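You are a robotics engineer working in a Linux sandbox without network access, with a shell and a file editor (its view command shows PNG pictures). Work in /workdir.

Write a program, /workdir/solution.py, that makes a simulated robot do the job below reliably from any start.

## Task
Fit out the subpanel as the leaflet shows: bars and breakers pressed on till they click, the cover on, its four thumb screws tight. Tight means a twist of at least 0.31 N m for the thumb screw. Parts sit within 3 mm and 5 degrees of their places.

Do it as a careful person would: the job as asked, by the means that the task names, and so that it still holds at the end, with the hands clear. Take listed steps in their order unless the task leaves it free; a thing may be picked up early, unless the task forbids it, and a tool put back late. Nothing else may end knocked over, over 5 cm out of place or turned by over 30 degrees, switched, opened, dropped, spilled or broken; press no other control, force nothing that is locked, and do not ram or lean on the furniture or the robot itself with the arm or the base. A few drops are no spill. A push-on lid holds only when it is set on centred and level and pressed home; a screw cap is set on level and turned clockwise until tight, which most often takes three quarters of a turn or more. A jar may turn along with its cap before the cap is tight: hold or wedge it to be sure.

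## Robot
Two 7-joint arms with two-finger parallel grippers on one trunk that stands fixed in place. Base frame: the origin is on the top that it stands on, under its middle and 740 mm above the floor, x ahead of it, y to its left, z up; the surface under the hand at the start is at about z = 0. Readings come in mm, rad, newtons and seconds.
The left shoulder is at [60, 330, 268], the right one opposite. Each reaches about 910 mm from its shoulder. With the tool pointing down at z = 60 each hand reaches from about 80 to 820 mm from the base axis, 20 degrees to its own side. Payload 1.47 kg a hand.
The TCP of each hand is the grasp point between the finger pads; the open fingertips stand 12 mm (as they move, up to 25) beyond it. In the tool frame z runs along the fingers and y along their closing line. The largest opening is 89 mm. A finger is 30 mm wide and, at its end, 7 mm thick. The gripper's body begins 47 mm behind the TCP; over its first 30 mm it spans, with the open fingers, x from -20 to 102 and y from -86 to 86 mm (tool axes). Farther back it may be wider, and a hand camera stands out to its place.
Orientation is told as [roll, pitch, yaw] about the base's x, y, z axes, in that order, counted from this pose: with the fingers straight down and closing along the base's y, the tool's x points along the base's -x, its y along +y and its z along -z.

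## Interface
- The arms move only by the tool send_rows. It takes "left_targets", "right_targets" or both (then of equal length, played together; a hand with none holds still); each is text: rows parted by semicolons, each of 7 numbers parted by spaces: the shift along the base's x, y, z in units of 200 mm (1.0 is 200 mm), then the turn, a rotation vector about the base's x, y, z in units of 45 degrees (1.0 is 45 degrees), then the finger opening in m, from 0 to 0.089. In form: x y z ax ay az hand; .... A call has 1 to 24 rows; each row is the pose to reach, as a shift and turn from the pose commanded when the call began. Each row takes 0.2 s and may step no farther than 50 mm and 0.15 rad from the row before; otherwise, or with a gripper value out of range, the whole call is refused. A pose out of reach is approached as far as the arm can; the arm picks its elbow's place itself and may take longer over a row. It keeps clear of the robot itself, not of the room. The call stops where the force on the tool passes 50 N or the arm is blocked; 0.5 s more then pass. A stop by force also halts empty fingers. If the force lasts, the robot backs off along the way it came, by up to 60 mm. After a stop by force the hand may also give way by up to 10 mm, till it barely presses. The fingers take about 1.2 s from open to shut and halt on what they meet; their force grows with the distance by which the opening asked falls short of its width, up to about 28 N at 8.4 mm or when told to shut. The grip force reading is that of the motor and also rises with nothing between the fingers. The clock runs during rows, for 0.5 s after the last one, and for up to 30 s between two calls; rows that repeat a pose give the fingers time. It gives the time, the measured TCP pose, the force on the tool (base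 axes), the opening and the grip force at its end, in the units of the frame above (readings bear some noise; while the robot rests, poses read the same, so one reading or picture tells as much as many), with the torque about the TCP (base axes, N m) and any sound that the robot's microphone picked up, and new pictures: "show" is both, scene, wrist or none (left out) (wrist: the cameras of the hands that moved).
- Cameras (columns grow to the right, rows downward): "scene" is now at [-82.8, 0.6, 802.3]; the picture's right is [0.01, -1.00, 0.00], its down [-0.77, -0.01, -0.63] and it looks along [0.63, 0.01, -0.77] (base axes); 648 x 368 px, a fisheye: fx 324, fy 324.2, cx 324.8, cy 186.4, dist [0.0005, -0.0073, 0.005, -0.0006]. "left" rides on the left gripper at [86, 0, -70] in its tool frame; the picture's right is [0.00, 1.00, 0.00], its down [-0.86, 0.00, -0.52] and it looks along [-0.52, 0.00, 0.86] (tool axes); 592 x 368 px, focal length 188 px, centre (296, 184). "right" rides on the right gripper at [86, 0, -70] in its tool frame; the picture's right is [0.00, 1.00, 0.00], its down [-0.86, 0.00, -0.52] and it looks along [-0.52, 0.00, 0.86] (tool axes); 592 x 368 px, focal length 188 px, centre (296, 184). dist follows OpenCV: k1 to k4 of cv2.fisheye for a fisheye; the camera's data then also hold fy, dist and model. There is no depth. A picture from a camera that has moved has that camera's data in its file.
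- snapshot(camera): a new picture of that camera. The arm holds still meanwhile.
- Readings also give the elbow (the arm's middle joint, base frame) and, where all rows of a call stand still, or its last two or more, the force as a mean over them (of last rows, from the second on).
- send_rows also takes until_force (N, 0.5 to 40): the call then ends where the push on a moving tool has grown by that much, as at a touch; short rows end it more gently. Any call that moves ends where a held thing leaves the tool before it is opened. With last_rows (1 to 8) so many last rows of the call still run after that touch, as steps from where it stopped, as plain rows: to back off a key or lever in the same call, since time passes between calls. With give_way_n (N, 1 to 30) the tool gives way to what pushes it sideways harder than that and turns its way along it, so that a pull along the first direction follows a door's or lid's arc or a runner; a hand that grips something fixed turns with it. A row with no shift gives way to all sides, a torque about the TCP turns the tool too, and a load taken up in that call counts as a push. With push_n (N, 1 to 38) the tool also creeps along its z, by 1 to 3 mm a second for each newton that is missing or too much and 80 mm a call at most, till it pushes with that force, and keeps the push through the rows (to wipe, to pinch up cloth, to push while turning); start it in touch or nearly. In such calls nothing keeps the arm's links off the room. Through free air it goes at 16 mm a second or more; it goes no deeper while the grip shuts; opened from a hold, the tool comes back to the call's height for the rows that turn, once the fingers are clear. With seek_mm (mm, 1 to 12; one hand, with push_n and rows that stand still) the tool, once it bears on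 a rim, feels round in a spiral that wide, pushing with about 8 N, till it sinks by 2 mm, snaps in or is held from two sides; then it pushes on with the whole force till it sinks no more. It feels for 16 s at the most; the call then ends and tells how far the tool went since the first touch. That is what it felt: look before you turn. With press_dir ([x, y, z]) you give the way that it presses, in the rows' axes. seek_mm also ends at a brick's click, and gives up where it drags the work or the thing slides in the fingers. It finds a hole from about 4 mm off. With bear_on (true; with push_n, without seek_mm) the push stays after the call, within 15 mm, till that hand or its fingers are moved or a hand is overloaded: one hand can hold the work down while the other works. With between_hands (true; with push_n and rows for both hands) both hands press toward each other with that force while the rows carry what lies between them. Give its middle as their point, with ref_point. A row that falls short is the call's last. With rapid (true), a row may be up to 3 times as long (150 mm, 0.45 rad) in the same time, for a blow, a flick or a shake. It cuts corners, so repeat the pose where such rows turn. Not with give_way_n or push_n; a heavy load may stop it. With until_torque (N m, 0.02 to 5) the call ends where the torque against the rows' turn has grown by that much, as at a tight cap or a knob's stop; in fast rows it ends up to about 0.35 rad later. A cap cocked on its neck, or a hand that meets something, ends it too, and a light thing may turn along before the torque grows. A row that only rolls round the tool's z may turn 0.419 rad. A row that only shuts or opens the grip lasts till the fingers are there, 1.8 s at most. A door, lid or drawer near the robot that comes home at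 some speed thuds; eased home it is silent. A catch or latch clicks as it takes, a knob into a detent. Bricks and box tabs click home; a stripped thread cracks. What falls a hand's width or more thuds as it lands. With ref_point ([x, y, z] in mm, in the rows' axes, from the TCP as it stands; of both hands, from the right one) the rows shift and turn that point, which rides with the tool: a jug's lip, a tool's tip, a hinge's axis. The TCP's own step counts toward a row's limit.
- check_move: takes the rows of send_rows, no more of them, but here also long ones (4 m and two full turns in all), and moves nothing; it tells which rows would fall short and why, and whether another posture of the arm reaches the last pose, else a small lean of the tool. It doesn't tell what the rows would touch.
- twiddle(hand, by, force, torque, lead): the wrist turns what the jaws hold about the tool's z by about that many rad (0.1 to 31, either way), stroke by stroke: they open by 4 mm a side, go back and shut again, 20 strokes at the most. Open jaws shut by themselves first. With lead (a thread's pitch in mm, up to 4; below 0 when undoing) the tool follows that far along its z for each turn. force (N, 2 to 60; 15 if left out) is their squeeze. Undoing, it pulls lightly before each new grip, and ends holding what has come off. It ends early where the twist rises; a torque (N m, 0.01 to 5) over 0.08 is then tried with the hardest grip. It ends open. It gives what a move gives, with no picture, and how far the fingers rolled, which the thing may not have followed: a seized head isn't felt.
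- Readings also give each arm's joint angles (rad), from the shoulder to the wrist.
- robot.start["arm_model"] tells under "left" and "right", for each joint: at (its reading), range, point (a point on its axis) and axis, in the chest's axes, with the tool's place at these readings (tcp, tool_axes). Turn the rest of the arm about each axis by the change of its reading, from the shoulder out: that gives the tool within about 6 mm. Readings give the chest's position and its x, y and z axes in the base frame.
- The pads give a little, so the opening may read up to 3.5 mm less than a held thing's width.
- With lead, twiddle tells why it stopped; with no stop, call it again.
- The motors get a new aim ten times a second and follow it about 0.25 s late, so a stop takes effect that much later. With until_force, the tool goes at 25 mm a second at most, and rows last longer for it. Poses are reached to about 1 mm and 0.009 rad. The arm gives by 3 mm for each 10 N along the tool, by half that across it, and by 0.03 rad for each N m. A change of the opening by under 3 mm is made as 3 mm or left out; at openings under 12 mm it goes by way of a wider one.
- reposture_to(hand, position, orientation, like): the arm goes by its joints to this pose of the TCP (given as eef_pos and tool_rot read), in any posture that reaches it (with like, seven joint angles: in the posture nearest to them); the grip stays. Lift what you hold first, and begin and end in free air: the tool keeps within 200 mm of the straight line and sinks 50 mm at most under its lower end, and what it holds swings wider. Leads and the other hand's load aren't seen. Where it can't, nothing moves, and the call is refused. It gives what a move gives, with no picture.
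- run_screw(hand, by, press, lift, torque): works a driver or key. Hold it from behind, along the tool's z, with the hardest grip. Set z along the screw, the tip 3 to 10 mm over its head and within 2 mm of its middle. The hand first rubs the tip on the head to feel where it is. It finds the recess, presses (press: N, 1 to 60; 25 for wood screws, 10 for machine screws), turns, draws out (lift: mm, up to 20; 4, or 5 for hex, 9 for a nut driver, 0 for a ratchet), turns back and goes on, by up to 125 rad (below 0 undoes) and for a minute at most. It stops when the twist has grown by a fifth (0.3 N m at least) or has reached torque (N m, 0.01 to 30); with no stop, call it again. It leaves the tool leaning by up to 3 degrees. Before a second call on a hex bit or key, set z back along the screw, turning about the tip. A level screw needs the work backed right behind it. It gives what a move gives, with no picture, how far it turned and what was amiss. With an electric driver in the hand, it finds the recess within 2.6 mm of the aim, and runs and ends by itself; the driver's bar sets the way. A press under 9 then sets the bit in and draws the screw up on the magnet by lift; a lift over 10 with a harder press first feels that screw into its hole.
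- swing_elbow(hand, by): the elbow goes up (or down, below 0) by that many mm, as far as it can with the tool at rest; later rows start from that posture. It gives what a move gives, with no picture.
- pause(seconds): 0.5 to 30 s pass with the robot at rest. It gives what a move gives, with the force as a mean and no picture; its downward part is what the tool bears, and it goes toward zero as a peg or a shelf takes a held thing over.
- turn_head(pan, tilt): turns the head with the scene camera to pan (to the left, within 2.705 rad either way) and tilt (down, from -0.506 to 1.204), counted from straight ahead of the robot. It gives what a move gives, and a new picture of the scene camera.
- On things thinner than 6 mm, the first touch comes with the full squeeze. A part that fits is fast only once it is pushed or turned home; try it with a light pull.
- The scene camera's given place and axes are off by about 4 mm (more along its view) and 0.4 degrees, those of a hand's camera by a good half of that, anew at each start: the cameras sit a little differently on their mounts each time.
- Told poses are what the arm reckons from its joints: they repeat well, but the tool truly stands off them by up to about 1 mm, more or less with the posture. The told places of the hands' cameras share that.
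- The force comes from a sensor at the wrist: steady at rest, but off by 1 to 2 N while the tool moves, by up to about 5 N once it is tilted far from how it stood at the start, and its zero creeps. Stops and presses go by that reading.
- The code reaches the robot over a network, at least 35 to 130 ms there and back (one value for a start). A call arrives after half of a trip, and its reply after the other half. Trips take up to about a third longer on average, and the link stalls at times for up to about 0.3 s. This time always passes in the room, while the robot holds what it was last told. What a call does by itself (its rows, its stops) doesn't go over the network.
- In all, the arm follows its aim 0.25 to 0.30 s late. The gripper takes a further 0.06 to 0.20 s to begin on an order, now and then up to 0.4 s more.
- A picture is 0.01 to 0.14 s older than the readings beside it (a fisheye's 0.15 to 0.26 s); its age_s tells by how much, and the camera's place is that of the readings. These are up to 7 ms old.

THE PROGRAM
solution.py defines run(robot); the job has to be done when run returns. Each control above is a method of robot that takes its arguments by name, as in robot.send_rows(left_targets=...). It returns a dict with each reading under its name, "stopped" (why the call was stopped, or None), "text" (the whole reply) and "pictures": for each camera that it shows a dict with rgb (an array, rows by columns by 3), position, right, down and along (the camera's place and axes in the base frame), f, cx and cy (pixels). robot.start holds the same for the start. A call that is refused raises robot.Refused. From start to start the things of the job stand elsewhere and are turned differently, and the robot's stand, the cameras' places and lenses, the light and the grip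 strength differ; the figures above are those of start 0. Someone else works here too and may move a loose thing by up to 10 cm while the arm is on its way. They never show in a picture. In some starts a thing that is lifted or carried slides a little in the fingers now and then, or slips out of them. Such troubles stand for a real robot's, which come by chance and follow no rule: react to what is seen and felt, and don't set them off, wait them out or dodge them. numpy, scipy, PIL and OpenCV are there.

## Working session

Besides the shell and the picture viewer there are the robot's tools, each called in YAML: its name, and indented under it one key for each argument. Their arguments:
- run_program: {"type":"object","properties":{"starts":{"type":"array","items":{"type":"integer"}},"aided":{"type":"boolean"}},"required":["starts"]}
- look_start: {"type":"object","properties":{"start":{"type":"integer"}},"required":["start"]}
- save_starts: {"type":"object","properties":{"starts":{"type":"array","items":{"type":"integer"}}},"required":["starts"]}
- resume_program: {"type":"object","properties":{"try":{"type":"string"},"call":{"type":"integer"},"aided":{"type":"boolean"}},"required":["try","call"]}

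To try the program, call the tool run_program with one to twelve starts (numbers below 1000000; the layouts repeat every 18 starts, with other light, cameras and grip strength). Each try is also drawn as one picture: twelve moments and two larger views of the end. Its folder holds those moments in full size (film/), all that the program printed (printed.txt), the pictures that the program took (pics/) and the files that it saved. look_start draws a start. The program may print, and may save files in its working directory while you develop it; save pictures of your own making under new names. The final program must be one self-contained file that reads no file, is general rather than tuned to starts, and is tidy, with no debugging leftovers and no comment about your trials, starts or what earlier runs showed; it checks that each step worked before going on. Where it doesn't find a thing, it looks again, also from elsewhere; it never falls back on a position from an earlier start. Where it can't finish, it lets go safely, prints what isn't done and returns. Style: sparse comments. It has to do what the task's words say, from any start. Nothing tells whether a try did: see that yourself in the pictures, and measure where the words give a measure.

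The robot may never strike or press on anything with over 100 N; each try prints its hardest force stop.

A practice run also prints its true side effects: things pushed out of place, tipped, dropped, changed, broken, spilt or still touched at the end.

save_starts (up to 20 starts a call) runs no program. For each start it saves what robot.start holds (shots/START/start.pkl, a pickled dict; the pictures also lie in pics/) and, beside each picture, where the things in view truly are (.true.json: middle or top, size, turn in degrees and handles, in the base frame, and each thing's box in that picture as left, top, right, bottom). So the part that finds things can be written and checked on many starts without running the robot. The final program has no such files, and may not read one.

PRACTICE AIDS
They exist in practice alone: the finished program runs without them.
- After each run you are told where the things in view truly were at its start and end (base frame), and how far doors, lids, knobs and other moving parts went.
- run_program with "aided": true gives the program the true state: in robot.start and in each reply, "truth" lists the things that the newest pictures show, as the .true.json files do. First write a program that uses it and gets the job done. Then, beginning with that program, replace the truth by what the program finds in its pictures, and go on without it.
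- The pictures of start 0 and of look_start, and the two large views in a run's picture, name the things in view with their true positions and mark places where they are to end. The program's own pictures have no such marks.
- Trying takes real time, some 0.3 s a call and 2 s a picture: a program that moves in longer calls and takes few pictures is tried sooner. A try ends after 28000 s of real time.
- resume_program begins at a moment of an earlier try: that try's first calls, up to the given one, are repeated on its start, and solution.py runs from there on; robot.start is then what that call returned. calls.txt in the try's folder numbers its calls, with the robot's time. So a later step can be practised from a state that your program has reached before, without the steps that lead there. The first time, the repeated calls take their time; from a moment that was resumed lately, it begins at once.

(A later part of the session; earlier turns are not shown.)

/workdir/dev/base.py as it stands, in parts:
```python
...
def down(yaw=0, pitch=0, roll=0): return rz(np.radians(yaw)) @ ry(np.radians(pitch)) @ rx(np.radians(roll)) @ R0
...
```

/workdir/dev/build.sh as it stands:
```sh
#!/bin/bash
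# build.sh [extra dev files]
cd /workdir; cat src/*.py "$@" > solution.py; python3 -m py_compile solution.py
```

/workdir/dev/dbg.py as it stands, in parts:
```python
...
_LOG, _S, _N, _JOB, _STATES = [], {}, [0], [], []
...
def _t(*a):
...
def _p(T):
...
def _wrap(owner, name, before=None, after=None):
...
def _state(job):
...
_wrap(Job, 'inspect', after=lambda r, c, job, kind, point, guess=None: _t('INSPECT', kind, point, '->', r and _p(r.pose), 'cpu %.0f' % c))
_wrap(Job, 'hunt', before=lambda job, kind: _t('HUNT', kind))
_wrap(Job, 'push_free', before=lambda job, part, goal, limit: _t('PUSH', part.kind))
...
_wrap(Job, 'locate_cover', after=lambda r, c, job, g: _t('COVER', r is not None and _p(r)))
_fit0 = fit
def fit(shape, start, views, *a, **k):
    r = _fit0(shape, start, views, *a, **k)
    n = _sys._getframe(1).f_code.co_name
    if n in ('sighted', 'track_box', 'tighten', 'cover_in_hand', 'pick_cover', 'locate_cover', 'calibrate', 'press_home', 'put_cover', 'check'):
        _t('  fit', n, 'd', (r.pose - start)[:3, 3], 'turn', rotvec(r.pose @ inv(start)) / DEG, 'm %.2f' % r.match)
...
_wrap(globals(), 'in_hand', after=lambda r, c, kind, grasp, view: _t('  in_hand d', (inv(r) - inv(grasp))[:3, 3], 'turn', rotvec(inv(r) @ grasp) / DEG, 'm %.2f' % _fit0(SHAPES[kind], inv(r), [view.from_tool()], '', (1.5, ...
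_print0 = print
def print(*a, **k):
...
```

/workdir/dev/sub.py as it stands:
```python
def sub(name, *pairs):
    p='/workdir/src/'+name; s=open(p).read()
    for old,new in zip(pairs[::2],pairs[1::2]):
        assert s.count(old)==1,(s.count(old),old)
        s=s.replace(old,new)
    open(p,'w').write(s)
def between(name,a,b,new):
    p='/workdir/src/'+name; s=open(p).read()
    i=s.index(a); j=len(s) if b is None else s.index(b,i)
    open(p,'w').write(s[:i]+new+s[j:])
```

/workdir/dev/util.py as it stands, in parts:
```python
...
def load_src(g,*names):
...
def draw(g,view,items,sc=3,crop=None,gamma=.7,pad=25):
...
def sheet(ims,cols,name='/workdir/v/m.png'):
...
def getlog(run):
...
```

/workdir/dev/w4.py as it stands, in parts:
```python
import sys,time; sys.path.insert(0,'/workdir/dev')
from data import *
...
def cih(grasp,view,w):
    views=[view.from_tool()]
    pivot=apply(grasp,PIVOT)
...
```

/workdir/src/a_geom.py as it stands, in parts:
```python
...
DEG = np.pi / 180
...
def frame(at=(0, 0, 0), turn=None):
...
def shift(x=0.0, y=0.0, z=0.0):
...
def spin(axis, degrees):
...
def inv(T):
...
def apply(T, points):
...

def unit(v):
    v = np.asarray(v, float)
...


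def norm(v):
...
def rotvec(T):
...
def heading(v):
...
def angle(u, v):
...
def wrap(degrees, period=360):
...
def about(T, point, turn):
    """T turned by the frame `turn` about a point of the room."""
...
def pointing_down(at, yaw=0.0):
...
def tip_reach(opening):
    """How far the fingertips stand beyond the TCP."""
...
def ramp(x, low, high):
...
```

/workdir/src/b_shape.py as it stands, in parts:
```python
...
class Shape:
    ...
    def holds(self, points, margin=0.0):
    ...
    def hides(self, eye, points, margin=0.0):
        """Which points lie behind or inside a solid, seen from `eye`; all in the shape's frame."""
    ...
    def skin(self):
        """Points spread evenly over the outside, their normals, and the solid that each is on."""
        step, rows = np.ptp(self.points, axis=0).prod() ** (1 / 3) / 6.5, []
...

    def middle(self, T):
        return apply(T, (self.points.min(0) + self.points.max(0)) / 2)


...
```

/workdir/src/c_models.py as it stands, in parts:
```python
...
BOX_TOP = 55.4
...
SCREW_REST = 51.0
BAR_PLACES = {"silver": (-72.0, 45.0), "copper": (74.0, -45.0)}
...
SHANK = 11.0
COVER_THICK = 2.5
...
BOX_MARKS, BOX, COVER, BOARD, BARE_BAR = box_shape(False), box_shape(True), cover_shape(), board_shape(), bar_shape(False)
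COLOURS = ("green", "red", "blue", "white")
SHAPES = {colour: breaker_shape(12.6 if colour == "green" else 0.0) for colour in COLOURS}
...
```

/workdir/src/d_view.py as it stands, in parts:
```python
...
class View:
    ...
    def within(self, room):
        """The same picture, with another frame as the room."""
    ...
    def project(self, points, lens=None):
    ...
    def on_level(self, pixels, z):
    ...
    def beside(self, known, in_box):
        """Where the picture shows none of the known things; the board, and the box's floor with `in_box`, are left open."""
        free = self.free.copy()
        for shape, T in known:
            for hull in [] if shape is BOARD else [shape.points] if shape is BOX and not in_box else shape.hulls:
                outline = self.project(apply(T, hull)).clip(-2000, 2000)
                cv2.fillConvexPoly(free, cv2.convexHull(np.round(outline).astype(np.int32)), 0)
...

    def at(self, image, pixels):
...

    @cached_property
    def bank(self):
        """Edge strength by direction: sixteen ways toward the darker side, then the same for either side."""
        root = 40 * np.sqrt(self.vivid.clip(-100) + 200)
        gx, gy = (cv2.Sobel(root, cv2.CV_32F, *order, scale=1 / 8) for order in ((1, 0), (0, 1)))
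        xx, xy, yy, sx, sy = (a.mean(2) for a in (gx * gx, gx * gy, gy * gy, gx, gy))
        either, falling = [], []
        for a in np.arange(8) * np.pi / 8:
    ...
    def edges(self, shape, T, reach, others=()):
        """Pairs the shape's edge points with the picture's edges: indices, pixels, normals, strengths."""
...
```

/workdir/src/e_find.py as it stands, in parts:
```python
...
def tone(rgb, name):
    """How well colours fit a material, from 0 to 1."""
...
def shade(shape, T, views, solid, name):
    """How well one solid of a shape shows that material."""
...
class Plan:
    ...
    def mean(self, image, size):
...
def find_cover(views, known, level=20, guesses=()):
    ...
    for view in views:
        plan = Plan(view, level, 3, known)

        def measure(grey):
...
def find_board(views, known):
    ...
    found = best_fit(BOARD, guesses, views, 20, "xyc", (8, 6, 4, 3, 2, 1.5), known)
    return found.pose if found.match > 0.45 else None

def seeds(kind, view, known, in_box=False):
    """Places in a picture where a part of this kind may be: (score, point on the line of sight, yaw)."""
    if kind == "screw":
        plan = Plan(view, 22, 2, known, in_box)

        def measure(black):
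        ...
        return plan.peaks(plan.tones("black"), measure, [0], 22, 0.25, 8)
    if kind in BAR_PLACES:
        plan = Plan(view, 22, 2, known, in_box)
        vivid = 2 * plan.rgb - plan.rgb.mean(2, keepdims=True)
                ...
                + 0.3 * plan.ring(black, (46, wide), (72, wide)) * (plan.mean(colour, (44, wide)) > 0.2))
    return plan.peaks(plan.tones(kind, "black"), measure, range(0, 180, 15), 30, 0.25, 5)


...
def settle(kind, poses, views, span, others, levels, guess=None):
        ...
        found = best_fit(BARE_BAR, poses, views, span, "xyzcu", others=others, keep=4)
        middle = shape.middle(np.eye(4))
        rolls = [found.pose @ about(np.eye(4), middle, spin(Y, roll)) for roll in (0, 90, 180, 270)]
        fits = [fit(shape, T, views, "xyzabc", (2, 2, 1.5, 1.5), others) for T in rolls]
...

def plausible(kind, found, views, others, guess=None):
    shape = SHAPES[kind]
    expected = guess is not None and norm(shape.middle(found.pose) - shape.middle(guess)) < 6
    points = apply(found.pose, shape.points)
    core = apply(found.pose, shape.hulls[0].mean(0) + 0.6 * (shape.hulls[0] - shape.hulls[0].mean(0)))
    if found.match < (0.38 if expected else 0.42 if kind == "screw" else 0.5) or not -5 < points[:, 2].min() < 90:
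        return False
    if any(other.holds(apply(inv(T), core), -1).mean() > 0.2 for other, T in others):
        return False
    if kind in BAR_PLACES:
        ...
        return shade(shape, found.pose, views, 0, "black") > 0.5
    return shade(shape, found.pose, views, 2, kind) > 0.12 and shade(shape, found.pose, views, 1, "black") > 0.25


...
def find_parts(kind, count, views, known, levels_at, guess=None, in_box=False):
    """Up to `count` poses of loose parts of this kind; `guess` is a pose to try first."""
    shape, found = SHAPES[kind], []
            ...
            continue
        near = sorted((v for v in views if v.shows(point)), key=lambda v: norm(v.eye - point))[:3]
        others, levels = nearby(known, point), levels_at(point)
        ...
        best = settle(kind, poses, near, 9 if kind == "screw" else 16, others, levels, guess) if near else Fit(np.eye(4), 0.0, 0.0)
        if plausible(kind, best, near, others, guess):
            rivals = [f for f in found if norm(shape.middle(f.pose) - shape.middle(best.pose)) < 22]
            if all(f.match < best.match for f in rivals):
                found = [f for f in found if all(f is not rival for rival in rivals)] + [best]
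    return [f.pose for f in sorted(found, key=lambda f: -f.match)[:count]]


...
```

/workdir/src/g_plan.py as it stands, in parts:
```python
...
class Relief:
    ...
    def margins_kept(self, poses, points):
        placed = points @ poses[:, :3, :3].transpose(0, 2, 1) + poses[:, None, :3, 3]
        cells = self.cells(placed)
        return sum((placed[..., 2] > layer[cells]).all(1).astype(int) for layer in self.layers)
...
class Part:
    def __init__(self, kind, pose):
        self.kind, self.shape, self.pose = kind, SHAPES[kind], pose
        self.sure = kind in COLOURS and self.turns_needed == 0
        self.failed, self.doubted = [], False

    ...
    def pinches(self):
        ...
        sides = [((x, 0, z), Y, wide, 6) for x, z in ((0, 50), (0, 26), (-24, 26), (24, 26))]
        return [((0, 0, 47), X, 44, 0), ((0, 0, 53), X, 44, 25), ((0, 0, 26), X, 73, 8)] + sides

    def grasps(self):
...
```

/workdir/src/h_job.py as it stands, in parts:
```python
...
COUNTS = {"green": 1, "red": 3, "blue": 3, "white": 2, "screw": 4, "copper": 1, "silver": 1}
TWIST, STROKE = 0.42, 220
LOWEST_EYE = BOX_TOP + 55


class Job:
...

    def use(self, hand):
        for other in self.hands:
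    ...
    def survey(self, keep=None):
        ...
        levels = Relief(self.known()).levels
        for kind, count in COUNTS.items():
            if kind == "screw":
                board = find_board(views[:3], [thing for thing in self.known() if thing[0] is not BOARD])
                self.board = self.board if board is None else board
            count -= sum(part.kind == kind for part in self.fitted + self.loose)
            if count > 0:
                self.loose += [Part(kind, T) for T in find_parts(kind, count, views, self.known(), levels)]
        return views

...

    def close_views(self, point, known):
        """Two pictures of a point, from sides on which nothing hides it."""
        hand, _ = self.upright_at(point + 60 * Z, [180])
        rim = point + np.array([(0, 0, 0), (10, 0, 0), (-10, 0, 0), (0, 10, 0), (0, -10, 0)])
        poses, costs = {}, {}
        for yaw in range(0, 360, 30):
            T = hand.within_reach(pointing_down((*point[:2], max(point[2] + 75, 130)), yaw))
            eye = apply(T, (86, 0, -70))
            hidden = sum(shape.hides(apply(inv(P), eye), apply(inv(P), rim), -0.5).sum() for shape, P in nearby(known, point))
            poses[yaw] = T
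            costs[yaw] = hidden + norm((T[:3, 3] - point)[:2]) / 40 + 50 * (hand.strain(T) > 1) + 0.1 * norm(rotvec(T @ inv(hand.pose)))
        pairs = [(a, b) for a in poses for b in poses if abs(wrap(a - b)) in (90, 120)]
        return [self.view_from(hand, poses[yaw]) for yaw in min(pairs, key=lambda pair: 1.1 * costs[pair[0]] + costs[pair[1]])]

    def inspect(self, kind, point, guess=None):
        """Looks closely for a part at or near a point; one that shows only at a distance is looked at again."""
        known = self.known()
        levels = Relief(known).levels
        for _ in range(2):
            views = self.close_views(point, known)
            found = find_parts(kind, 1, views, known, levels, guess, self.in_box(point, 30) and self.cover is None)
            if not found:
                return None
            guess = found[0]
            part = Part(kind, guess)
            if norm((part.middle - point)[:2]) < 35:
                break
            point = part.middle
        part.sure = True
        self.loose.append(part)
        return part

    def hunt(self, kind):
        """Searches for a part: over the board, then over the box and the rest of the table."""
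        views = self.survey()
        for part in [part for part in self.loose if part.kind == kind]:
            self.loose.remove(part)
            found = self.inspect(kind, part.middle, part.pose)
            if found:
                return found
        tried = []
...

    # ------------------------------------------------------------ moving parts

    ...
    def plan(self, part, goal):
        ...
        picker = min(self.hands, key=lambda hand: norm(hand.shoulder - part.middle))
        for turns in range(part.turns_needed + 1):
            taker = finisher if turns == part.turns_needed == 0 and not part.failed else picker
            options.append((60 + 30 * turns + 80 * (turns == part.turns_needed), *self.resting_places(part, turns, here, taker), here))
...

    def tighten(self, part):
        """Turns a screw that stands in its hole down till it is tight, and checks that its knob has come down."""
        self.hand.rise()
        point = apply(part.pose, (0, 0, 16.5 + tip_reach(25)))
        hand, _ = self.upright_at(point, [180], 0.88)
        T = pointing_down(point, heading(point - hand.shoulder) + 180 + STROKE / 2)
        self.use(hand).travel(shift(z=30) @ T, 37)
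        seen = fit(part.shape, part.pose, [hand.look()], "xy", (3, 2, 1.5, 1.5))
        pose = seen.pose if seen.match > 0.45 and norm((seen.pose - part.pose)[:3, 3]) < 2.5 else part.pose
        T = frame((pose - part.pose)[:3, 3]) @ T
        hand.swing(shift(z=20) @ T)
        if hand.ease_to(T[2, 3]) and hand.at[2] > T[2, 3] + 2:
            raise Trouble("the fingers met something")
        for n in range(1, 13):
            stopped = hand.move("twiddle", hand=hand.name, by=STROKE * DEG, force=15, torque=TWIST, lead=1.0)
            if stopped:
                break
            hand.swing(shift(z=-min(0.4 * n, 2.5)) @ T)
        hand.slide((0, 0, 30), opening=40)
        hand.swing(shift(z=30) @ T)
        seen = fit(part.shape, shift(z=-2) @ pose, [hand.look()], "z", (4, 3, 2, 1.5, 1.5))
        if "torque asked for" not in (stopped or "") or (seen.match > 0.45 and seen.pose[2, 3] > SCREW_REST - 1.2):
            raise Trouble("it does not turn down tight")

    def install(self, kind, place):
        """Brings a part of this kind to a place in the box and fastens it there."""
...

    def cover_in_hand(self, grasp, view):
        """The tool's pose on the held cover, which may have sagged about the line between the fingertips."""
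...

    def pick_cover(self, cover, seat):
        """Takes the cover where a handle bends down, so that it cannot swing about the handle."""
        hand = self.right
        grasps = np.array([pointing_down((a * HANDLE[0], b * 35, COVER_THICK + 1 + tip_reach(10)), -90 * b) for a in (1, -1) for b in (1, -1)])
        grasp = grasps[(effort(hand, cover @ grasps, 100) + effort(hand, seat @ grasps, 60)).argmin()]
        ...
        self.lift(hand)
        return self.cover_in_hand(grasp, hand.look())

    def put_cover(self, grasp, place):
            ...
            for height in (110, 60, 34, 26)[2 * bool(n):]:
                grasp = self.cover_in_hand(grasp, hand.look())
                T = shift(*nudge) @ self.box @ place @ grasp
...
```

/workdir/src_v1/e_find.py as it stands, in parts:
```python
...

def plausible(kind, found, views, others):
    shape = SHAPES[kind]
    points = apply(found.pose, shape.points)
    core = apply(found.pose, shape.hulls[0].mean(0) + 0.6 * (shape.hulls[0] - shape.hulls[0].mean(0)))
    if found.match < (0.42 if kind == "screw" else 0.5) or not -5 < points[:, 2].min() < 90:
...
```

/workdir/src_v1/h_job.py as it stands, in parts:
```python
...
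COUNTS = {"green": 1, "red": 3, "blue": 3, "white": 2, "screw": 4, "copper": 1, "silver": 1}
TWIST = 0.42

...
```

```bash
cd /workdir && cat > dev/e1.py <<'EOF'
import sys; sys.path.insert(0,'/workdir/dev')
from sub import *
sub('e_find.py','return found.pose if found.match > 0.45 else None','return found.pose if found.match > 0.28 else None')
between('h_job.py','    def tighten(self, part):','    def install(self, kind, place):','''    def tighten(self, part):
        """Turns a screw that stands in its hole down till it is tight, and checks that its knob has come down."""
        self.hand.rise()
        point = apply(part.pose, (0, 0, 16.5 + tip_reach(25)))
        hand = min(self.hands, key=lambda hand: norm(hand.shoulder - point))
        T = pointing_down(point, heading(point - hand.shoulder) + 270)
        self.use(hand).travel(shift(z=30) @ T, 37)
        seen = fit(part.shape, part.pose, [hand.look()], "xy", (3, 2, 1.5, 1.5))
        pose = seen.pose if seen.match > 0.45 and norm((seen.pose - part.pose)[:3, 3]) < 2.5 else part.pose
        T = frame((pose - part.pose)[:3, 3]) @ T
        for sunk in (0, 1.2, 2.4, 2.4, 2.4):
            hand.swing(shift(z=20) @ T)
            if hand.ease_to(T[2, 3] - sunk) and hand.at[2] > T[2, 3] + 2:
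                raise Trouble("the fingers met something")
            stopped = hand.move("twiddle", hand=hand.name, by=3 * np.pi - 0.02, force=15, torque=TWIST, lead=0.8)
            hand.grip(37)
            hand.slide((0, 0, 24), 12)
            if stopped:
                break
        hand.swing(shift(z=30) @ T)
        seen = fit(part.shape, shift(z=-2) @ pose, [hand.look()], "z", (4, 3, 2, 1.5, 1.5))
        if "torque asked for" not in (stopped or "") or (seen.match > 0.45 and seen.pose[2, 3] > SCREW_REST - 1.2):
            raise Trouble("it does not turn down tight")

''')
sub('h_job.py','TWIST, STROKE = 0.42, 220','TWIST = 0.42')
between('h_job.py','    def cover_in_hand(self, grasp, view):','    def pick_cover(self','''    def cover_in_hand(self, grasp):
        """The tool's pose on the held cover, which may have sagged about the line between the pads."""
        def merit(seen):
            return seen.match - 0.015 * norm(apply(seen.pose @ grasp, pivot) - pivot)

        pivot = 15 * Z
        for least in (0.6, 0.55, 0.45):
            view = self.right.look()
            views = [view.within(view.tool)]
            sagged = [about(inv(grasp), pivot, spin(Y, sag)) for sag in range(-8, 49, 4)]
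            rough = max((fit(COVER, T, views, "xyzabc", (8, 6, 4, 3, 2, 1.5)) for T in sagged), key=merit)
            seen = max((fit(COVER, rough.pose @ shift(y=y), views, "xyzabc", (5, 3, 2, 1.5)) for y in range(-16, 17, 4)), key=merit)
            if seen.match > least:
                self.right.hold(COVER, inv(seen.pose))
                return inv(seen.pose)
        raise Trouble("it does not show in the hand")

''')
sub('h_job.py','return self.cover_in_hand(grasp, hand.look())','return self.cover_in_hand(grasp)',
 'grasp = self.cover_in_hand(grasp, hand.look())','grasp = self.cover_in_hand(grasp)',
 'b * 35, COVER_THICK','b * 46, COVER_THICK')
EOF
python3 dev/e1.py && sed -i 's/view.from_tool()/view.within(view.tool)/' dev/dbg.py dev/w4.py && cat dev/u1.py && cat dev/mkstate.py
```

```text
import sys,time; sys.path.insert(0,'/workdir/dev')
from data import *
load_src(globals()); exec(open('dev/tum.py').read())
print({k:len(s.skin[0]) for k,s in SHAPES.items()},{k:len(s.rows) for k,s in SHAPES.items()})
ims=[]
for run,ks,kind,pt in (('019_start3',(45,46,47),'blue',(490,90,40)),('019_start9',(39,40,41),'blue',(520,70,40))):
    L=getlog('runs/'+run); S=pickle.load(open('runs/%s/states.pkl'%run,'rb')); V=views(globals(),[L[k] for k in ks],True)
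    st=[s for s in S if s['call']<L[ks[0]]['call']][-1]
    known=[(BOX,st['box']),(BOARD,st['board'])]+[(SHAPES[k],T) for k,T in st['fitted']]
    t=time.time(); f,c=tumbled(kind,V,known,np.array(pt,float),70,8); print('%.1fs'%(time.time()-t),f.match,c,SHAPES[kind].middle(f.pose))
    ims+=[draw(globals(),v,[(SHAPES[kind],f.pose)],3,(160,140)) for v in V]
sheet(ims,3)
"""mkstate.py run call -> dev/state.py : restore(job) from the last recorded state at or before that call"""
import pickle,sys,base64
S=[s for s in pickle.load(open('runs/%s/states.pkl'%sys.argv[1],'rb')) if s['call']<=int(sys.argv[2])][-1]
print(S['call'],S['what'],S['hand'],len(S['loose']),len(S['fitted']))
open('dev/state.py','w').write('''

import base64 as _b64
def restore(robot):
    job = Job(robot); _S.update(job.shared)
    s = _pk.loads(_b64.b64decode(%r))
    job.box, job.board, job.cover = s['box'], s['board'], s['cover']
    job.board_home = job.board[:3, 3]
    for h, lens, gain in zip(job.hands, s['lens'], s['gain']):
        h.lens[:], h.gain[:], h.asked = lens, gain, h.opening
    job.hand = job.left if s['hand'] == 'left' else job.right
    job.fitted = [Part(k, T) for k, T in s['fitted']]
    for k, T, sure, failed in s['loose']:
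        job.loose.append(Part(k, T)); job.loose[-1].sure = sure
    job.shared['latched'] = sum(p.kind != 'screw' for p in job.fitted)
    return job
''' % base64.b64encode(pickle.dumps(S)))
```

```bash
cd /workdir && cat > dev/e2.py <<'EOF'
import sys; sys.path.insert(0,'/workdir/dev')
from sub import *
sub('d_view.py','''        """Where the picture shows none of the known things; the board, and the box's floor with `in_box`, are left open."""
        free = self.free.copy()
        for shape, T in known:
            for hull in [] if shape is BOARD else [shape.points] if shape is BOX and not in_box else shape.hulls:
''','''        """Where the picture shows none of these things; the box's floor is left open with `in_box`."""
        free = self.free.copy()
        for shape, T in known:
            for hull in [shape.points] if shape is BOX and not in_box else shape.hulls:
''')
sub('e_find.py','''        plan = Plan(view, level, 3, known)
''','''        plan = Plan(view, level, 3, known)
''',
'''    """Places in a picture where a part of this kind may be: (score, point on the line of sight, yaw)."""
''','''    """Places in a picture where a part of this kind may be: (score, point on the line of sight, yaw)."""
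    grounds = [BOARD] + [COVER] * in_box + [BOX] * (in_box and kind not in BAR_PLACES)
    known = [(shape, T) for shape, T in known if shape not in grounds]
''',
'''    return plan.peaks(plan.tones(kind, "black"), measure, range(0, 180, 15), 30, 0.25, 5)
''','''
    def bulk(colour, black):
        return 0.3 * plan.mean((black + colour) * plan.open, (40, 40)) * ramp(plan.mean(black * plan.open, (40, 40)), 0.1, 0.3)
    layers = plan.tones(kind, "black")
    return plan.peaks(layers, measure, range(0, 180, 15), 30, 0.25, 5) + plan.peaks(layers, bulk, [0], 50, 0.18, 0 if in_box else 1)
''',
'''    """Up to `count` poses of loose parts''','''    """Up to `count` fits of loose parts''',
'''key=lambda v: norm(v.eye - point))[:3]''','''key=lambda v: norm(v.eye - point))[:3 if count > 1 else 4]''',
'''    return [f.pose for f in sorted(found, key=lambda f: -f.match)[:count]]
''','''    return sorted(found, key=lambda f: -f.match)[:count]


class Signs:
    """What in a picture speaks for or against a breaker of some colour, given the things already known."""

    def __init__(self, view, colour, known, relief):
        self.view, self.shape = view, SHAPES[colour]
        slope = view.on_level(np.dstack(np.meshgrid(*map(np.arange, view.size[::-1]))), 0) - view.eye
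        self.ground = np.zeros(view.size, np.float32)
        for z in np.arange(2, 96, 2):
            self.ground[relief.height[relief.cells(view.eye + slope * (1 - z / view.eye[2]))] >= z] = z
        self.ground[view.free == 0] = np.inf
        weight = np.where(view.beside([thing for thing in known if thing[0] is not BOARD], True), 1, 0.1)
        tones = [2 * tone(view.img * view.gain, name) - 1 for name in ("black", colour)]
        self.tones = np.array([np.minimum(tones[0], weight / 2), 3 * np.minimum(tones[1], weight)])
        self.bank = np.array([cv2.dilate(layer.astype(np.int16), np.ones((3, 3))) for layer in view.bank[16:24]]) / 127

    def lookup(self, points):
        pixels = self.view.project(points)
        u, v = ((pixels[..., k] + 0.5).astype(int).clip(0, self.view.size[1 - k] - 1) for k in (0, 1))
        return pixels, u, v, points[..., 2] > self.ground[v, u] - 2

    def rate(self, poses, edges):
        """How well the colours fit each pose and, with that weight, the edges."""
        eye = unit(np.einsum("ni,nij->nj", self.view.eye - poses[:, :3, 3], poses[:, :3, :3]) - self.shape.centre)
        points, normals, coloured = self.shape.skin
        _, u, v, shown = self.lookup(apply_all(poses, points))
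        score = 4 * (self.tones[coloured, v, u] * shown * (eye @ normals.T).clip(0)).mean(1)
        if edges:
            rows = self.shape.rows[::2]
            one, other = eye @ rows[:, 6:9].T, eye @ rows[:, 9:12].T
            pixels, u, v, shown = self.lookup(apply_all(poses, rows[:, :3]))
            along = self.view.project(apply_all(poses, rows[:, :3] + rows[:, 3:6])) - pixels
            layer = np.round(np.arctan2(-along[..., 0], along[..., 1]) * 8 / np.pi).astype(int) % 8
            shown &= (one * other < 0) | ((one > 0) & (other > 0) & (rows[:, 15] > 0))
            score += 2.5 * edges * ((self.bank[layer, v, u] - 0.15) * shown).mean(1)
        return score


def find_tumbled(colour, views, known, point):
    """A breaker in any attitude near a point: random poses are laid on the known things, and the best ones refined."""
    shape, relief, chance = SHAPES[colour], Relief(known), np.random.default_rng(0)
    signs = [Signs(view, colour, known, relief) for view in views]

    def placed(turns, middles):
        poses = np.tile(np.eye(4), (len(middles), 1, 1))
        poses[:, :3, :3], poses[:, :3, 3] = turns, middles - turns @ shape.centre
        return poses

    def sunk(poses):
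        points = apply_all(poses, shape.skin[0][::3])
        return relief.height[relief.cells(points)] - points[..., 2]

    def rate(poses, edges):
        depth = sunk(poses)
        return np.mean([s.rate(poses, edges) for s in signs], 0) - 2 * (depth > 2).mean(1) + 0.01 * (depth.max(1) + 4).clip(None, 0)

    poses = placed(Rotation.from_quat(chance.normal(size=(16000, 4))).as_matrix(), point + chance.uniform(-80, 80, (16000, 3)))
    poses[:, 2, 3] += np.quantile(sunk(poses), 0.96, 1)
    scores = np.concatenate([rate(some, 0) for some in np.split(poses, 8)])
    for keep, step in zip((400, 250, 200, 150, 100, 80, 60, 50, 40), (9, 7, 5, 4, 3, 2.5, 2, 1.5, 1)):
        brood = 2400 // keep
        parents = np.repeat(poses[np.argsort(-scores)[:keep]], brood, 0)
        steps = chance.normal(0, step, (len(parents), 6))
        steps[::brood] = 0
        turns = Rotation.from_rotvec(steps[:, 3:] / 35).as_matrix() @ parents[:, :3, :3]
        poses = placed(turns, apply_all(parents, shape.centre[None])[:, 0] + 0.7 * steps[:, :3])
        scores = rate(poses, ramp(step, 6, 4))
        best = brood * np.arange(keep) + scores.reshape(keep, brood).argmax(1)
        poses, scores = poses[best], scores[best]
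    others = nearby(known, point)
    fits = [fit(shape, T, views, "xyzabc", (4, 3, 2, 1.5, 1.5), others) for T in poses[np.argsort(-scores)[:20]]]
    found = fits[(0.5 * rate(np.array([f.pose for f in fits]), 0) + [f.match for f in fits]).argmax()]
    return [found] if plausible(colour, found, views, others, found.pose) else []
''',
'''    if kind in BAR_PLACES:
        found = best_fit(BARE_BAR''','''    if kind == "screw" and guess is not None and guess[2, 2] > 0.99 and guess[2, 3] > BOX_TOP - SHANK:
        standing = fit(shape, guess, views, "xyz", (4, 3, 2, 1.5, 1.5), others)
        if standing.match > 0.5 and norm((standing.pose - guess)[:3, 3]) < 5:
            return standing
    if kind in BAR_PLACES:
        found = best_fit(BARE_BAR''',
'''        middle = shape.middle(np.eye(4))
        rolls = [found.pose @ about(np.eye(4), middle, spin(Y, roll)) for roll in (0, 90, 180, 270)]''',
'''        rolls = [found.pose @ about(np.eye(4), shape.centre, spin(Y, roll)) for roll in (0, 90, 180, 270)]''')
sub('a_geom.py','''def unit(v):''','''def apply_all(poses, points):
    return points @ poses[:, :3, :3].transpose(0, 2, 1) + poses[:, None, :3, 3]


def unit(v):''')
sub('b_shape.py','''    def middle(self, T):
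        return apply(T, (self.points.min(0) + self.points.max(0)) / 2)
''','''    @cached_property
    def centre(self):
        return (self.points.min(0) + self.points.max(0)) / 2

    def middle(self, T):
        return apply(T, self.centre)
''','''its normals''' if 0 else '''their normals, and the solid that each is on.''','''their normals, and which of them are on the third solid.''')
sub('g_plan.py','''        placed = points @ poses[:, :3, :3].transpose(0, 2, 1) + poses[:, None, :3, 3]
''','''        placed = apply_all(poses, points)
''','''    def __init__(self, kind, pose):
        self.kind, self.shape, self.pose = kind, SHAPES[kind], pose
        self.sure = kind in COLOURS and self.turns_needed == 0
''','''    def __init__(self, kind, pose, sure=True):
        self.kind, self.shape, self.pose, self.sure = kind, SHAPES[kind], pose, sure
''','''        return [((0, 0, 47), X, 44, 0), ((0, 0, 53), X, 44, 25), ((0, 0, 26), X, 73, 8)] + sides
''','''        upright = [((-14, 0, 27.8), Z, 56, 15), ((-32, 0, 19.9), Z, 40, 18), ((32, 0, 19.9), Z, 40, 18)]
        return [((0, 0, 47), X, 44, 0), ((0, 0, 53), X, 44, 25), ((0, 0, 26), X, 73, 8)] + sides + upright
''')
sub('h_job.py','''                self.loose += [Part(kind, T) for T in find_parts(kind, count, views, self.known(), levels)]
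''','''                self.loose += [Part(kind, f.pose, kind in COLOURS and f.match > 0.55 and f.pose[2, 2] > 0.999)
                               for f in find_parts(kind, count, views, self.known(), levels)]
''','''            count -= sum(part.kind == kind for part in self.fitted + self.loose)
            if count > 0:
''','''            count = self.missing(kind)
            if count > 0:
''','''        for kind, count in COUNTS.items():
''','''        for kind in COUNTS:
''','''    def use(self, hand):''','''    def missing(self, kind):
        return COUNTS[kind] - sum(part.kind == kind for part in self.fitted + self.loose)

    def use(self, hand):''')
between('h_job.py','    def close_views(self','    # ------------------------------------------------------------ moving parts','''    def close_views(self, point, known):
        """Pictures of a point, one after the other, from different sides on which nothing hides it."""
        hand, _ = self.upright_at(point + 60 * Z, [180])
        rim = point + np.array([(0, 0, 0), (10, 0, 0), (-10, 0, 0), (0, 10, 0), (0, -10, 0)])
        yaws = np.arange(0, 360, 30)
        poses = [hand.within_reach(pointing_down((*point[:2], max(point[2] + 75, 130)), yaw)) for yaw in yaws]
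        costs = np.zeros(len(yaws))
        for k, T in enumerate(poses):
            eye = apply(T, (86, 0, -70))
            hidden = sum(shape.hides(apply(inv(P), eye), apply(inv(P), rim), -0.5).sum() for shape, P in nearby(known, point))
            costs[k] = hidden + norm((T[:3, 3] - point)[:2]) / 40 + 50 * (hand.strain(T) > 1) + 0.1 * norm(rotvec(T @ inv(hand.pose)))
        for _ in range(4):
            k = costs.argmin()
            yield self.view_from(hand, poses[k])
            costs += np.interp(abs(wrap(yaws - yaws[k])), [0, 30, 60, 90, 120, 150], [20, 8, 4, 0, 0, 1])

    def inspect(self, kind, point, guess=None):
        """Looks closely for a part at or near a point; one that shows only at a distance is looked at again."""
        known = self.known()
        levels = Relief(known).levels
        for _ in range(2):
            shots, views = self.close_views(point, known), []
            for _ in range(2):
                views += itertools.islice(shots, 2)
                found = find_parts(kind, 1, views, known, levels, guess, self.in_box(point, 40))
                if found and found[0].match > 0.6:
                    break
            else:
                found += find_tumbled(kind, views, known, point) if kind in COLOURS else []
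            if not found:
                return None
            part = Part(kind, max(found, key=lambda f: f.match).pose)
            if norm((part.middle - point)[:2]) < 35:
                break
            point, guess = part.middle, part.pose
        self.loose.append(part)
        return part

    def hunt(self, kind, point):
        """Searches the table and the box for a part, beginning near a point."""
        tried = []
        lookouts = [self.box[:3, 3] + (x, y, 210) for x, y in LOOKOUTS]
        for lookout in sorted(lookouts, key=lambda lookout: norm(lookout - point)):
            view = self.view_from(*self.upright_at(lookout, [180]))
            marks = sorted(seeds(kind, view, self.known(), self.in_box(lookout, 50)), key=lambda seed: -seed[0])
            fresh = (mark for _, mark, _ in marks if all(norm((mark - other)[:2]) > 45 for other in tried))
            for mark in itertools.islice(fresh, 2):
                tried.append(mark)
                with suppress(Trouble):
                    found = self.inspect(kind, mark)
                    if found:
                        return found
        return None

    def refind(self, part):
        """Looks for a part where it was last thought to be; on the board, what lies around it may have moved too."""
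        self.loose.remove(part)
        found = self.inspect(part.kind, part.middle, part.pose)
        if found and norm(found.middle - part.middle) < 8:
            found.failed, found.doubted = part.failed, part.doubted
        elif not found or self.on_board(found.middle):
            self.survey(keep=found)
        return found or (self.hunt(part.kind, part.middle) if self.missing(part.kind) else None)

    def locate(self, kind, goal, part):
        """A loose part of this kind whose pose is known well, if possible the one last handled."""
        for _ in range(4):
            if part not in self.loose:
                parts = [part for part in self.loose if part.kind == kind]
                part = min(parts, key=lambda p: norm(p.middle - goal[:3, 3]) + 50 * p.turns_needed, default=None)
            if part is None:
                self.survey()
                if all(part.kind != kind for part in self.loose):
                    return self.hunt(kind, self.board[:3, 3])
            elif part.sure:
                return part
            else:
                part = self.refind(part)
        return part if part and part.sure else None

''')
sub('h_job.py','''LOWEST_EYE = BOX_TOP + 55
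''','''LOWEST_EYE = BOX_TOP + 55
LOOKOUTS = [(-130, -80), (-130, 80), (-130, 330)] + [(x, y) for x in (-30, 130) for y in (-520, -300, -80, 80, 330, 560)]
''','''        for turns in range(part.turns_needed + 1):
''','''        if part.kind in COLOURS and angle(part.pose[:3, 2], Z) > 12:
            options = []
        for turns in range(part.turns_needed + 1):
''')
EOF
python3 dev/e2.py && dev/build.sh && sed -n '/def survey/,/def in_box/p' src/h_job.py
```

```text
    def survey(self, keep=None):
        """Looks the board over and lists the loose parts anew."""
        places = ((-60, 0, 200, 180), (80, 130, 190, 180), (80, -110, 190, 180), (110, -60, 190, 90))
        views = [self.view_from(self.left, frame(self.board[:3, 3]) @ pointing_down(place[:3], place[3])) for place in places]
        self.loose = [part for part in self.loose if part is keep or self.in_box(part.middle)]
        levels = Relief(self.known()).levels
        for kind in COUNTS:
            if kind == "screw":
                board = find_board(views[:3], [thing for thing in self.known() if thing[0] is not BOARD])
                self.board = self.board if board is None else board
            count = self.missing(kind)
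            if count > 0:
                self.loose += [Part(kind, f.pose, kind in COLOURS and f.match > 0.55 and f.pose[2, 2] > 0.999)
                               for f in find_parts(kind, count, views, self.known(), levels)]
        return views

    def in_box(self, point, margin=0.0):
```

```bash
cd /workdir && cat > dev/e3.py <<'EOF'
import sys; sys.path.insert(0,'/workdir/dev')
from sub import *
between('h_job.py','    def refind(self, part):','    # ------------------------------------------------------------ moving parts','''    def refind(self, part):
        """Looks for a part where it was last thought to be; if it is not there, things around it may have moved too."""
        self.loose.remove(part)
        found = self.inspect(part.kind, part.middle, part.pose)
        if found and norm(found.middle - part.middle) < 12:
            found.failed, found.doubted = part.failed, part.doubted
        elif not found or self.on_board(found.middle):
            self.survey(keep=found)
            self.loose = [other for other in self.loose if other.sure or other.kind != part.kind or norm(other.middle - part.middle) > 8]
        return found or (self.hunt(part.kind, part.middle) if self.missing(part.kind) else None)

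    def locate(self, kind, goal, part):
        """A loose part of this kind whose pose is known well, if possible the one last handled."""
        for _ in range(4):
            if part not in self.loose:
                parts = [part for part in self.loose if part.kind == kind]
                part = min(parts, key=lambda p: norm(p.middle - goal[:3, 3]) + 50 * p.turns_needed, default=None)
            if part is None:
                self.survey()
                part = self.hunt(kind, self.board[:3, 3]) if all(other.kind != kind for other in self.loose) else None
            elif not part.sure:
                part = self.refind(part)
            if part:
                return part
        return None

''')
sub('h_job.py','''                               for f in find_parts(kind, count, views, self.known(), levels)]
        return views
''','''                               for f in find_parts(kind, count, views, self.known(), levels)]
''')
EOF
python3 dev/e3.py && cat > dev/u1.py <<'EOF'
import sys,time; sys.path.insert(0,'/workdir/dev')
from data import *
load_src(globals())
ims=[]
_pl=plausible
def plausible(kind,f,*a):
    r=_pl(kind,f,*a); print('   m %.2f'%f.match,SHAPES[kind].middle(f.pose),r); return r
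for run,ks,kind,pt in (('019_start3',(45,46,47),'blue',(490,90,40)),('019_start9',(39,40,41),'blue',(520,70,40))):
    L=getlog('runs/'+run); S=pickle.load(open('runs/%s/states.pkl'%run,'rb')); V=views(globals(),[L[k] for k in ks],True)
    st=[s for s in S if s['call']<L[ks[0]]['call']][-1]
    known=[(BOX,st['box']),(BOARD,st['board'])]+[(SHAPES[k],T) for k,T in st['fitted']]
    for kind,pt in (('blue',pt),('white',np.array(pt)-(0,150,0)),('red',pt),('white',pt)):
        t=time.time(); f=find_tumbled(kind,V,known,np.array(pt,float)); print(kind,'%.1fs'%(time.time()-t))
EOF
python3 dev/u1.py
```

```text
   m 0.57 [483.29 117.68  48.3 ] True
blue 5.2s
   m 0.40 [554.49 -55.54  34.43] False
white 5.1s
   m 0.50 [408.48  18.52  48.74] False
red 4.4s
   m 0.45 [416.26  22.31  56.93] False
white 4.5s
   m 0.67 [560.13 104.31  35.8 ] False
blue 4.8s
   m 0.41 [ 563.36 -150.68   82.13] True
white 4.7s
   m 0.59 [560.14 104.92  34.91] False
red 4.7s
   m 0.36 [562.26  98.36  28.67] False
white 4.6s
```

```bash
cd /workdir && cat > dev/u1.py <<'EOF'
import sys,time; sys.path.insert(0,'/workdir/dev')
from data import *
load_src(globals())
ims=[]
_pl=plausible
def plausible(kind,f,views,others,*a):
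    shape=SHAPES[kind]
    core = apply(f.pose, shape.hulls[0].mean(0) + 0.6 * (shape.hulls[0] - shape.hulls[0].mean(0)))
    r=_pl(kind,f,views,others,*a); print('   m %.2f'%f.match,shape.middle(f.pose),r,shade(shape,f.pose,views,2,kind),shade(shape,f.pose,views,1,'black'),[other.holds(apply(inv(T), core), -1).mean() for other, T in others], apply(f.pose,shape.points)[:,2].min())
    ims.extend(draw(globals(),v,[(shape,f.pose)],3,(160,140)) for v in views)
    return r
for run,ks,kind,pt in (('019_start9',(39,40,41),'blue',(520,70,40)),):
    L=getlog('runs/'+run); S=pickle.load(open('runs/%s/states.pkl'%run,'rb')); V=views(globals(),[L[k] for k in ks],True)
    st=[s for s in S if s['call']<L[ks[0]]['call']][-1]
    known=[(BOX,st['box']),(BOARD,st['board'])]+[(SHAPES[k],T) for k,T in st['fitted']]
    print([(k,T[:3,3]) for k,T in st['fitted']])
    for kind,pt in (('blue',pt),('white',np.array(pt)-(0,150,0))):
        t=time.time(); f=find_tumbled(kind,V,known,np.array(pt,float)); print(kind,'%.1fs'%(time.time()-t))
sheet(ims,3)
EOF
python3 dev/u1.py
```

```text
[('silver', array([427.17,  26.67,  29.6 ])), ('copper', array([572.94, -63.7 ,  29.6 ])), ('white', array([499.15,  19.59,  14.2 ])), ('white', array([498.95, -56.61,  14.2 ])), ('green', array([ 498.79, -120.11,   14.2 ])), ('red', array([498.89, -82.01,  14.2 ])), ('red', array([499.02, -31.21,  14.2 ])), ('red', array([499.28,  70.39,  14.2 ])), ('blue', array([499.08,  -5.81,  14.2 ]))]
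   m 0.67 [560.13 104.31  35.8 ] False 0.06654005497694016 0.9764239192008972 [np.float64(0.0), np.float64(0.0), np.float64(0.0), np.float64(0.0), np.float64(0.0), np.float64(0.0), np.float64(0.0), np.float64(0.0), np.float64(0.0), np.float64(0.0)] 3.846294991090325
blue 5.3s
   m 0.41 [ 563.36 -150.68   82.13] True 0.8789381980895996 0.8118058443069458 [np.float64(0.0), np.float64(0.0), np.float64(0.0), np.float64(0.0), np.float64(0.0), np.float64(0.0), np.float64(0.0), np.float64(0.0), np.float64(0.0), np.float64(0.0)] 44.90279774233786
white 5.1s
```

View /workdir/v/m.png

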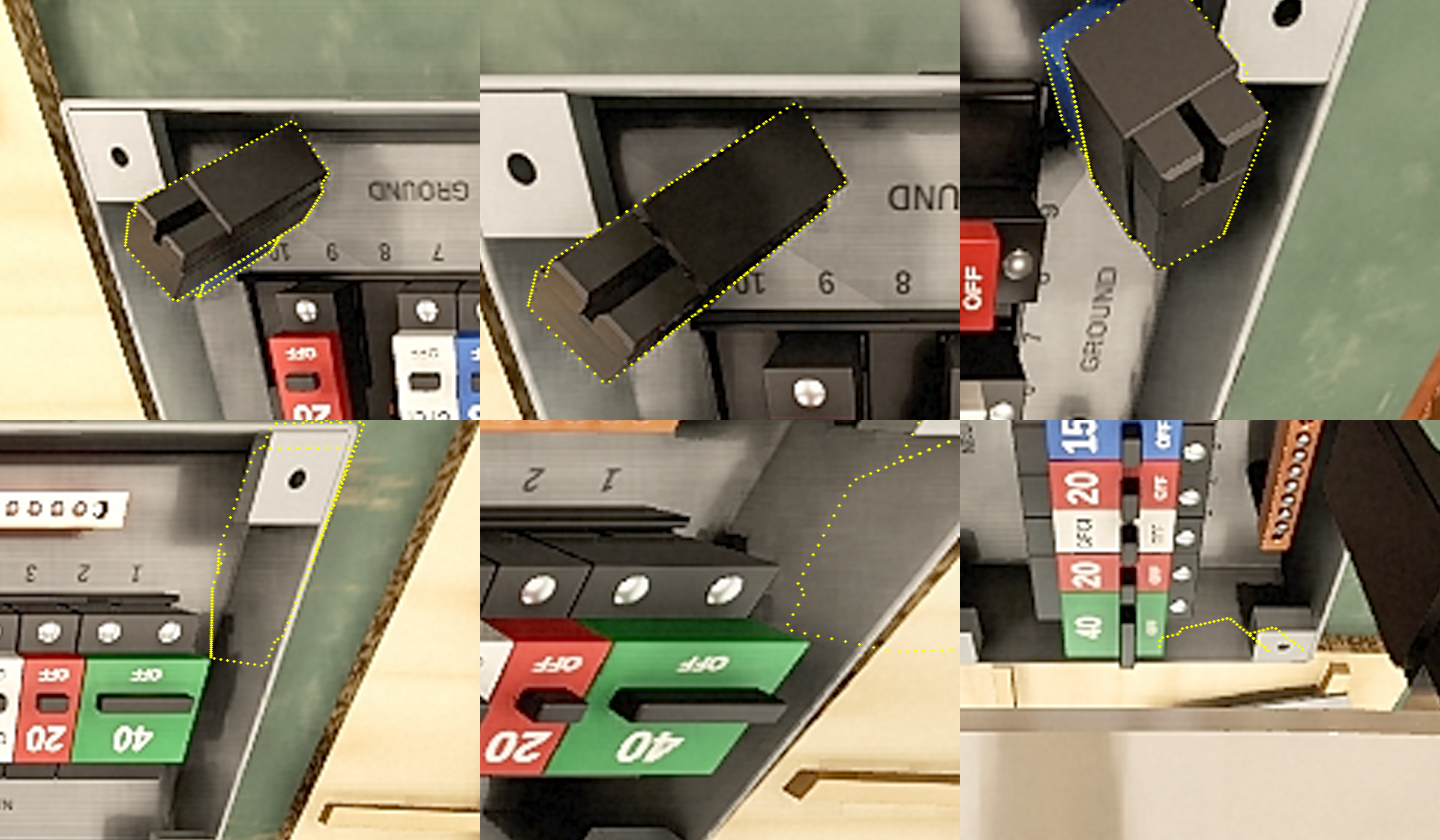

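```bash
cd /workdir && for r in runs/020_start* runs/022_start*; do echo $(basename $r) cal $(grep 'fit calibrate' $r/trace.txt | awk '{print $NF}' | sed -n '2p;4p') pick $(grep 'fit pick ' $r/trace.txt | awk '{print $NF}' | sort -n | awk '{a[NR]=$1} END{print a[1],a[2],a[int(NR/2)],a[NR]}') box $(grep 'fit track_box' $r/trace.txt | awk '{print $NF}' | sort -n | awk '{a[NR]=$1} END{print a[1],a[2],a[int(NR/2)],a[NR]}'); done
```

```text
020_start0 cal 0.83 0.88 pick 0.68 0.72 0.79 0.87 box 0.78 0.79 0.81 0.91
020_start1 cal 0.82 0.87 pick 0.51 0.62 0.79 0.89 box 0.69 0.76 0.81 0.96
020_start10 cal 0.78 0.76 pick 0.61 0.65 0.67 0.87 box 0.67 0.71 0.76 0.83
020_start11 cal 0.88 0.87 pick 0.55 0.57 0.76 0.86 box 0.62 0.74 0.81 0.89
020_start14 cal 0.89 0.75 pick 0.28 0.30 0.60 0.82 box 0.59 0.60 0.68 0.94
020_start16 cal 0.76 0.83 pick 0.50 0.56 0.74 0.84 box 0.52 0.54 0.77 0.95
020_start17 cal 0.79 0.86 pick 0.04 0.25 0.76 0.84 box 0.65 0.68 0.82 0.93
020_start2 cal 0.88 0.79 pick 0.48 0.52 0.74 0.87 box 0.47 0.64 0.77 0.91
020_start3 cal 0.69 0.88 pick 0.43 0.89 0.43 0.89 box 0.93 0.93 0.93 0.93
020_start5 cal 0.82 0.89 pick 0.66 0.68 0.81 0.88 box 0.07 0.08 0.78 0.93
020_start7 cal 0.75 0.89 pick 0.50 0.60 0.78 0.86 box 0.63 0.64 0.74 0.89
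020_start9 cal 0.75 0.87 pick 0.65 0.68 0.81 0.87 box 0.61 0.69 0.83 0.93
022_start0 cal 0.83 0.89 pick 0.40 0.58 0.75 0.88 box 0.55 0.66 0.82 0.96
022_start10 cal 0.80 0.76 pick box
022_start12 cal 0.87 0.84 pick 0.32 0.33 0.55 0.85 box 0.60 0.75 0.86 0.90
022_start13 cal 0.86 0.87 pick 0.71 0.76 0.80 0.87 box 0.58 0.58 0.81 0.96
022_start15 cal 0.85 0.84 pick 0.44 0.62 0.80 0.89 box 0.64 0.65 0.79 0.89
022_start5 cal 0.83 0.89 pick 0.55 0.65 0.74 0.90 box 0.47 0.68 0.78 0.94
022_start6 cal 0.85 0.81 pick 0.44 0.64 0.76 0.87 box 0.70 0.70 0.83 0.94
022_start8 cal 0.83 0.85 pick 0.85 0.85 box 0.79 0.84 0.85 0.87
```

```bash
cd /workdir && cat > dev/e4.py <<'EOF'
import sys; sys.path.insert(0,'/workdir/dev')
from sub import *
sub('e_find.py','''def plausible(kind, found, views, others, guess=None):
    shape = SHAPES[kind]
    expected = guess is not None and norm(shape.middle(found.pose) - shape.middle(guess)) < 6
    points = apply(found.pose, shape.points)
''','''def plausible(kind, found, views, others):
    shape = SHAPES[kind]
    points = apply(found.pose, shape.points)
''','''    if found.match < (0.38 if expected else 0.42 if kind == "screw" else 0.5) or not -5 < points[:, 2].min() < 90:
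        return False
    if any(other.holds(apply(inv(T), core), -1).mean() > 0.2 for other, T in others):
''','''    if not -5 < points[:, 2].min() < 90 or any(other.holds(apply(inv(T), core), -1).mean() > 0.2 for other, T in others):
''','''    return shade(shape, found.pose, views, 2, kind) > 0.12 and shade(shape, found.pose, views, 1, "black") > 0.25
''','''    face_down = found.pose[2, 2] < -0.3 and found.match > 0.52
    return (face_down or shade(shape, found.pose, views, 2, kind) > 0.12) and shade(shape, found.pose, views, 1, "black") > 0.25
''','''        if plausible(kind, best, near, others, guess):
''','''        expected = guess is not None and norm(shape.middle(best.pose) - shape.middle(guess)) < 6
        if best.match > (0.38 if expected else 0.42 if kind == "screw" else 0.5) and plausible(kind, best, near, others):
''','''    return [found] if plausible(colour, found, views, others, found.pose) else []''',
'''    return [found] if found.match > 0.45 and plausible(colour, found, views, others) else []''')
EOF
python3 dev/e4.py
python3 - <<'EOF'
import re
p='/workdir/dev/dbg.py'; s=open(p).read()
s=s.replace("before=lambda job, kind: _t('HUNT', kind))","before=lambda job, kind, point: _t('HUNT', kind))")
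s=s.replace("_print0 = print","""_wrap(globals(), 'find_parts', after=lambda r, c, kind, count, views, *a: count == 1 and _t('  found', kind, len(views), [('%.2f' % f.match, _p(f.pose)) for f in r], 'cpu %.0f' % c))
_wrap(globals(), 'find_tumbled', after=lambda r, c, kind, *a: _t('  tumbled', kind, [('%.2f' % f.match, _p(f.pose)) for f in r], 'cpu %.0f' % c))
_wrap(Job, 'inspect', before=lambda job, kind, point, guess=None: _STATES.append(dict(_state(job), what='inspect', kind=kind, point=point, guess=guess, look=len(_LOG))))
_print0 = print""")
s=s.replace("'tighten', 'cover_in_hand', 'pick_cover'","'tighten', 'pick_cover'")
s=s.replace("_fit0 = fit\n","_wrap(Job, 'cover_in_hand', after=lambda r, c, job, g: _t('  cover_in_hand d', (inv(r) - inv(g))[:3, 3], 'turn', rotvec(inv(r) @ g) / DEG))\n_fit0 = fit\n")
open(p,'w').write(s)
EOF
cat > dev/drop.py <<'EOF'


_RNG, _DROPS = [None], [0]
_PDROP = dict(screw=0.3, copper=0.4, silver=0.4)
_lift0, _carry0 = Job.lift, Job.carry
def _carry(self, part, move):
    _S['move'], _S['kind'] = move, part.kind
    try: return _carry0(self, part, move)
    finally: _S['move'] = None
def _lift(self, hand):
    move, rng = _S.get('move'), _RNG[0]
    if move is None or _DROPS[0] >= 1 or rng.random() > _PDROP.get(_S['kind'], 0.4):
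        return _lift0(self, hand)
    _DROPS[0] += 1
    hand.ease_to(hand.at[2] + 14, 1.5, 8)
    way = rng.uniform(0, 1) * hand.too_low(hand.pose) * Z
    mode = 'rise'
    if rng.random() < 0.65:
        mode = 'travel'
        hand.rise(12)
        T = shift(z=60) @ move.target @ move.grasp
        above = shift(z=hand.too_low(T)) @ T
        u = rng.uniform(0, 1) ** 0.7
        poses = [hand.tool_at(hand.joints + k * (hand.posture(above)[1] - hand.joints)) for k in (u, u + 0.02)]
        hand.travel(shift(z=hand.too_low(poses[0])) @ poses[0])
        way = unit(poses[1][:3, 3] - poses[0][:3, 3]) * [1, 1, 0] * 60 * min(1, 4 * (1 - u))
    else:
        hand.slide(way, 12)
        way = 20 * Z
    load, hand.load = hand.load, hand.load[:0]
    hand.slide(way, norm(way) / 2 + 0.1, opening=hand.opening + 16)
    hand.grip(hand.opening + 10); hand.grip(0)
    _t('DROP', _S['kind'], mode, hand.at)
    raise Slipped("harness drop")
Job.lift, Job.carry = _lift, _carry
_install0 = Job.install
def _install(self, kind, place):
    _DROPS[0] = 0
    try: _install0(self, kind, place)
    except Trouble as e:
        _t('FAILED', kind, e); _print0('FAILED', kind, e)
Job.install = _install
_run1 = _run0
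def _run0(robot):
    _RNG[0] = np.random.default_rng(int(robot.start['pictures']['scene']['rgb'].sum()))
    _run1(robot)
_print1 = print
def print(*a, **k):
    return _print0(*a, **k) if 'file' in k else _t('PRINT', *a)
EOF
dev/build.sh dev/dbg.py dev/drop.py && echo ok
```

```text
ok
```

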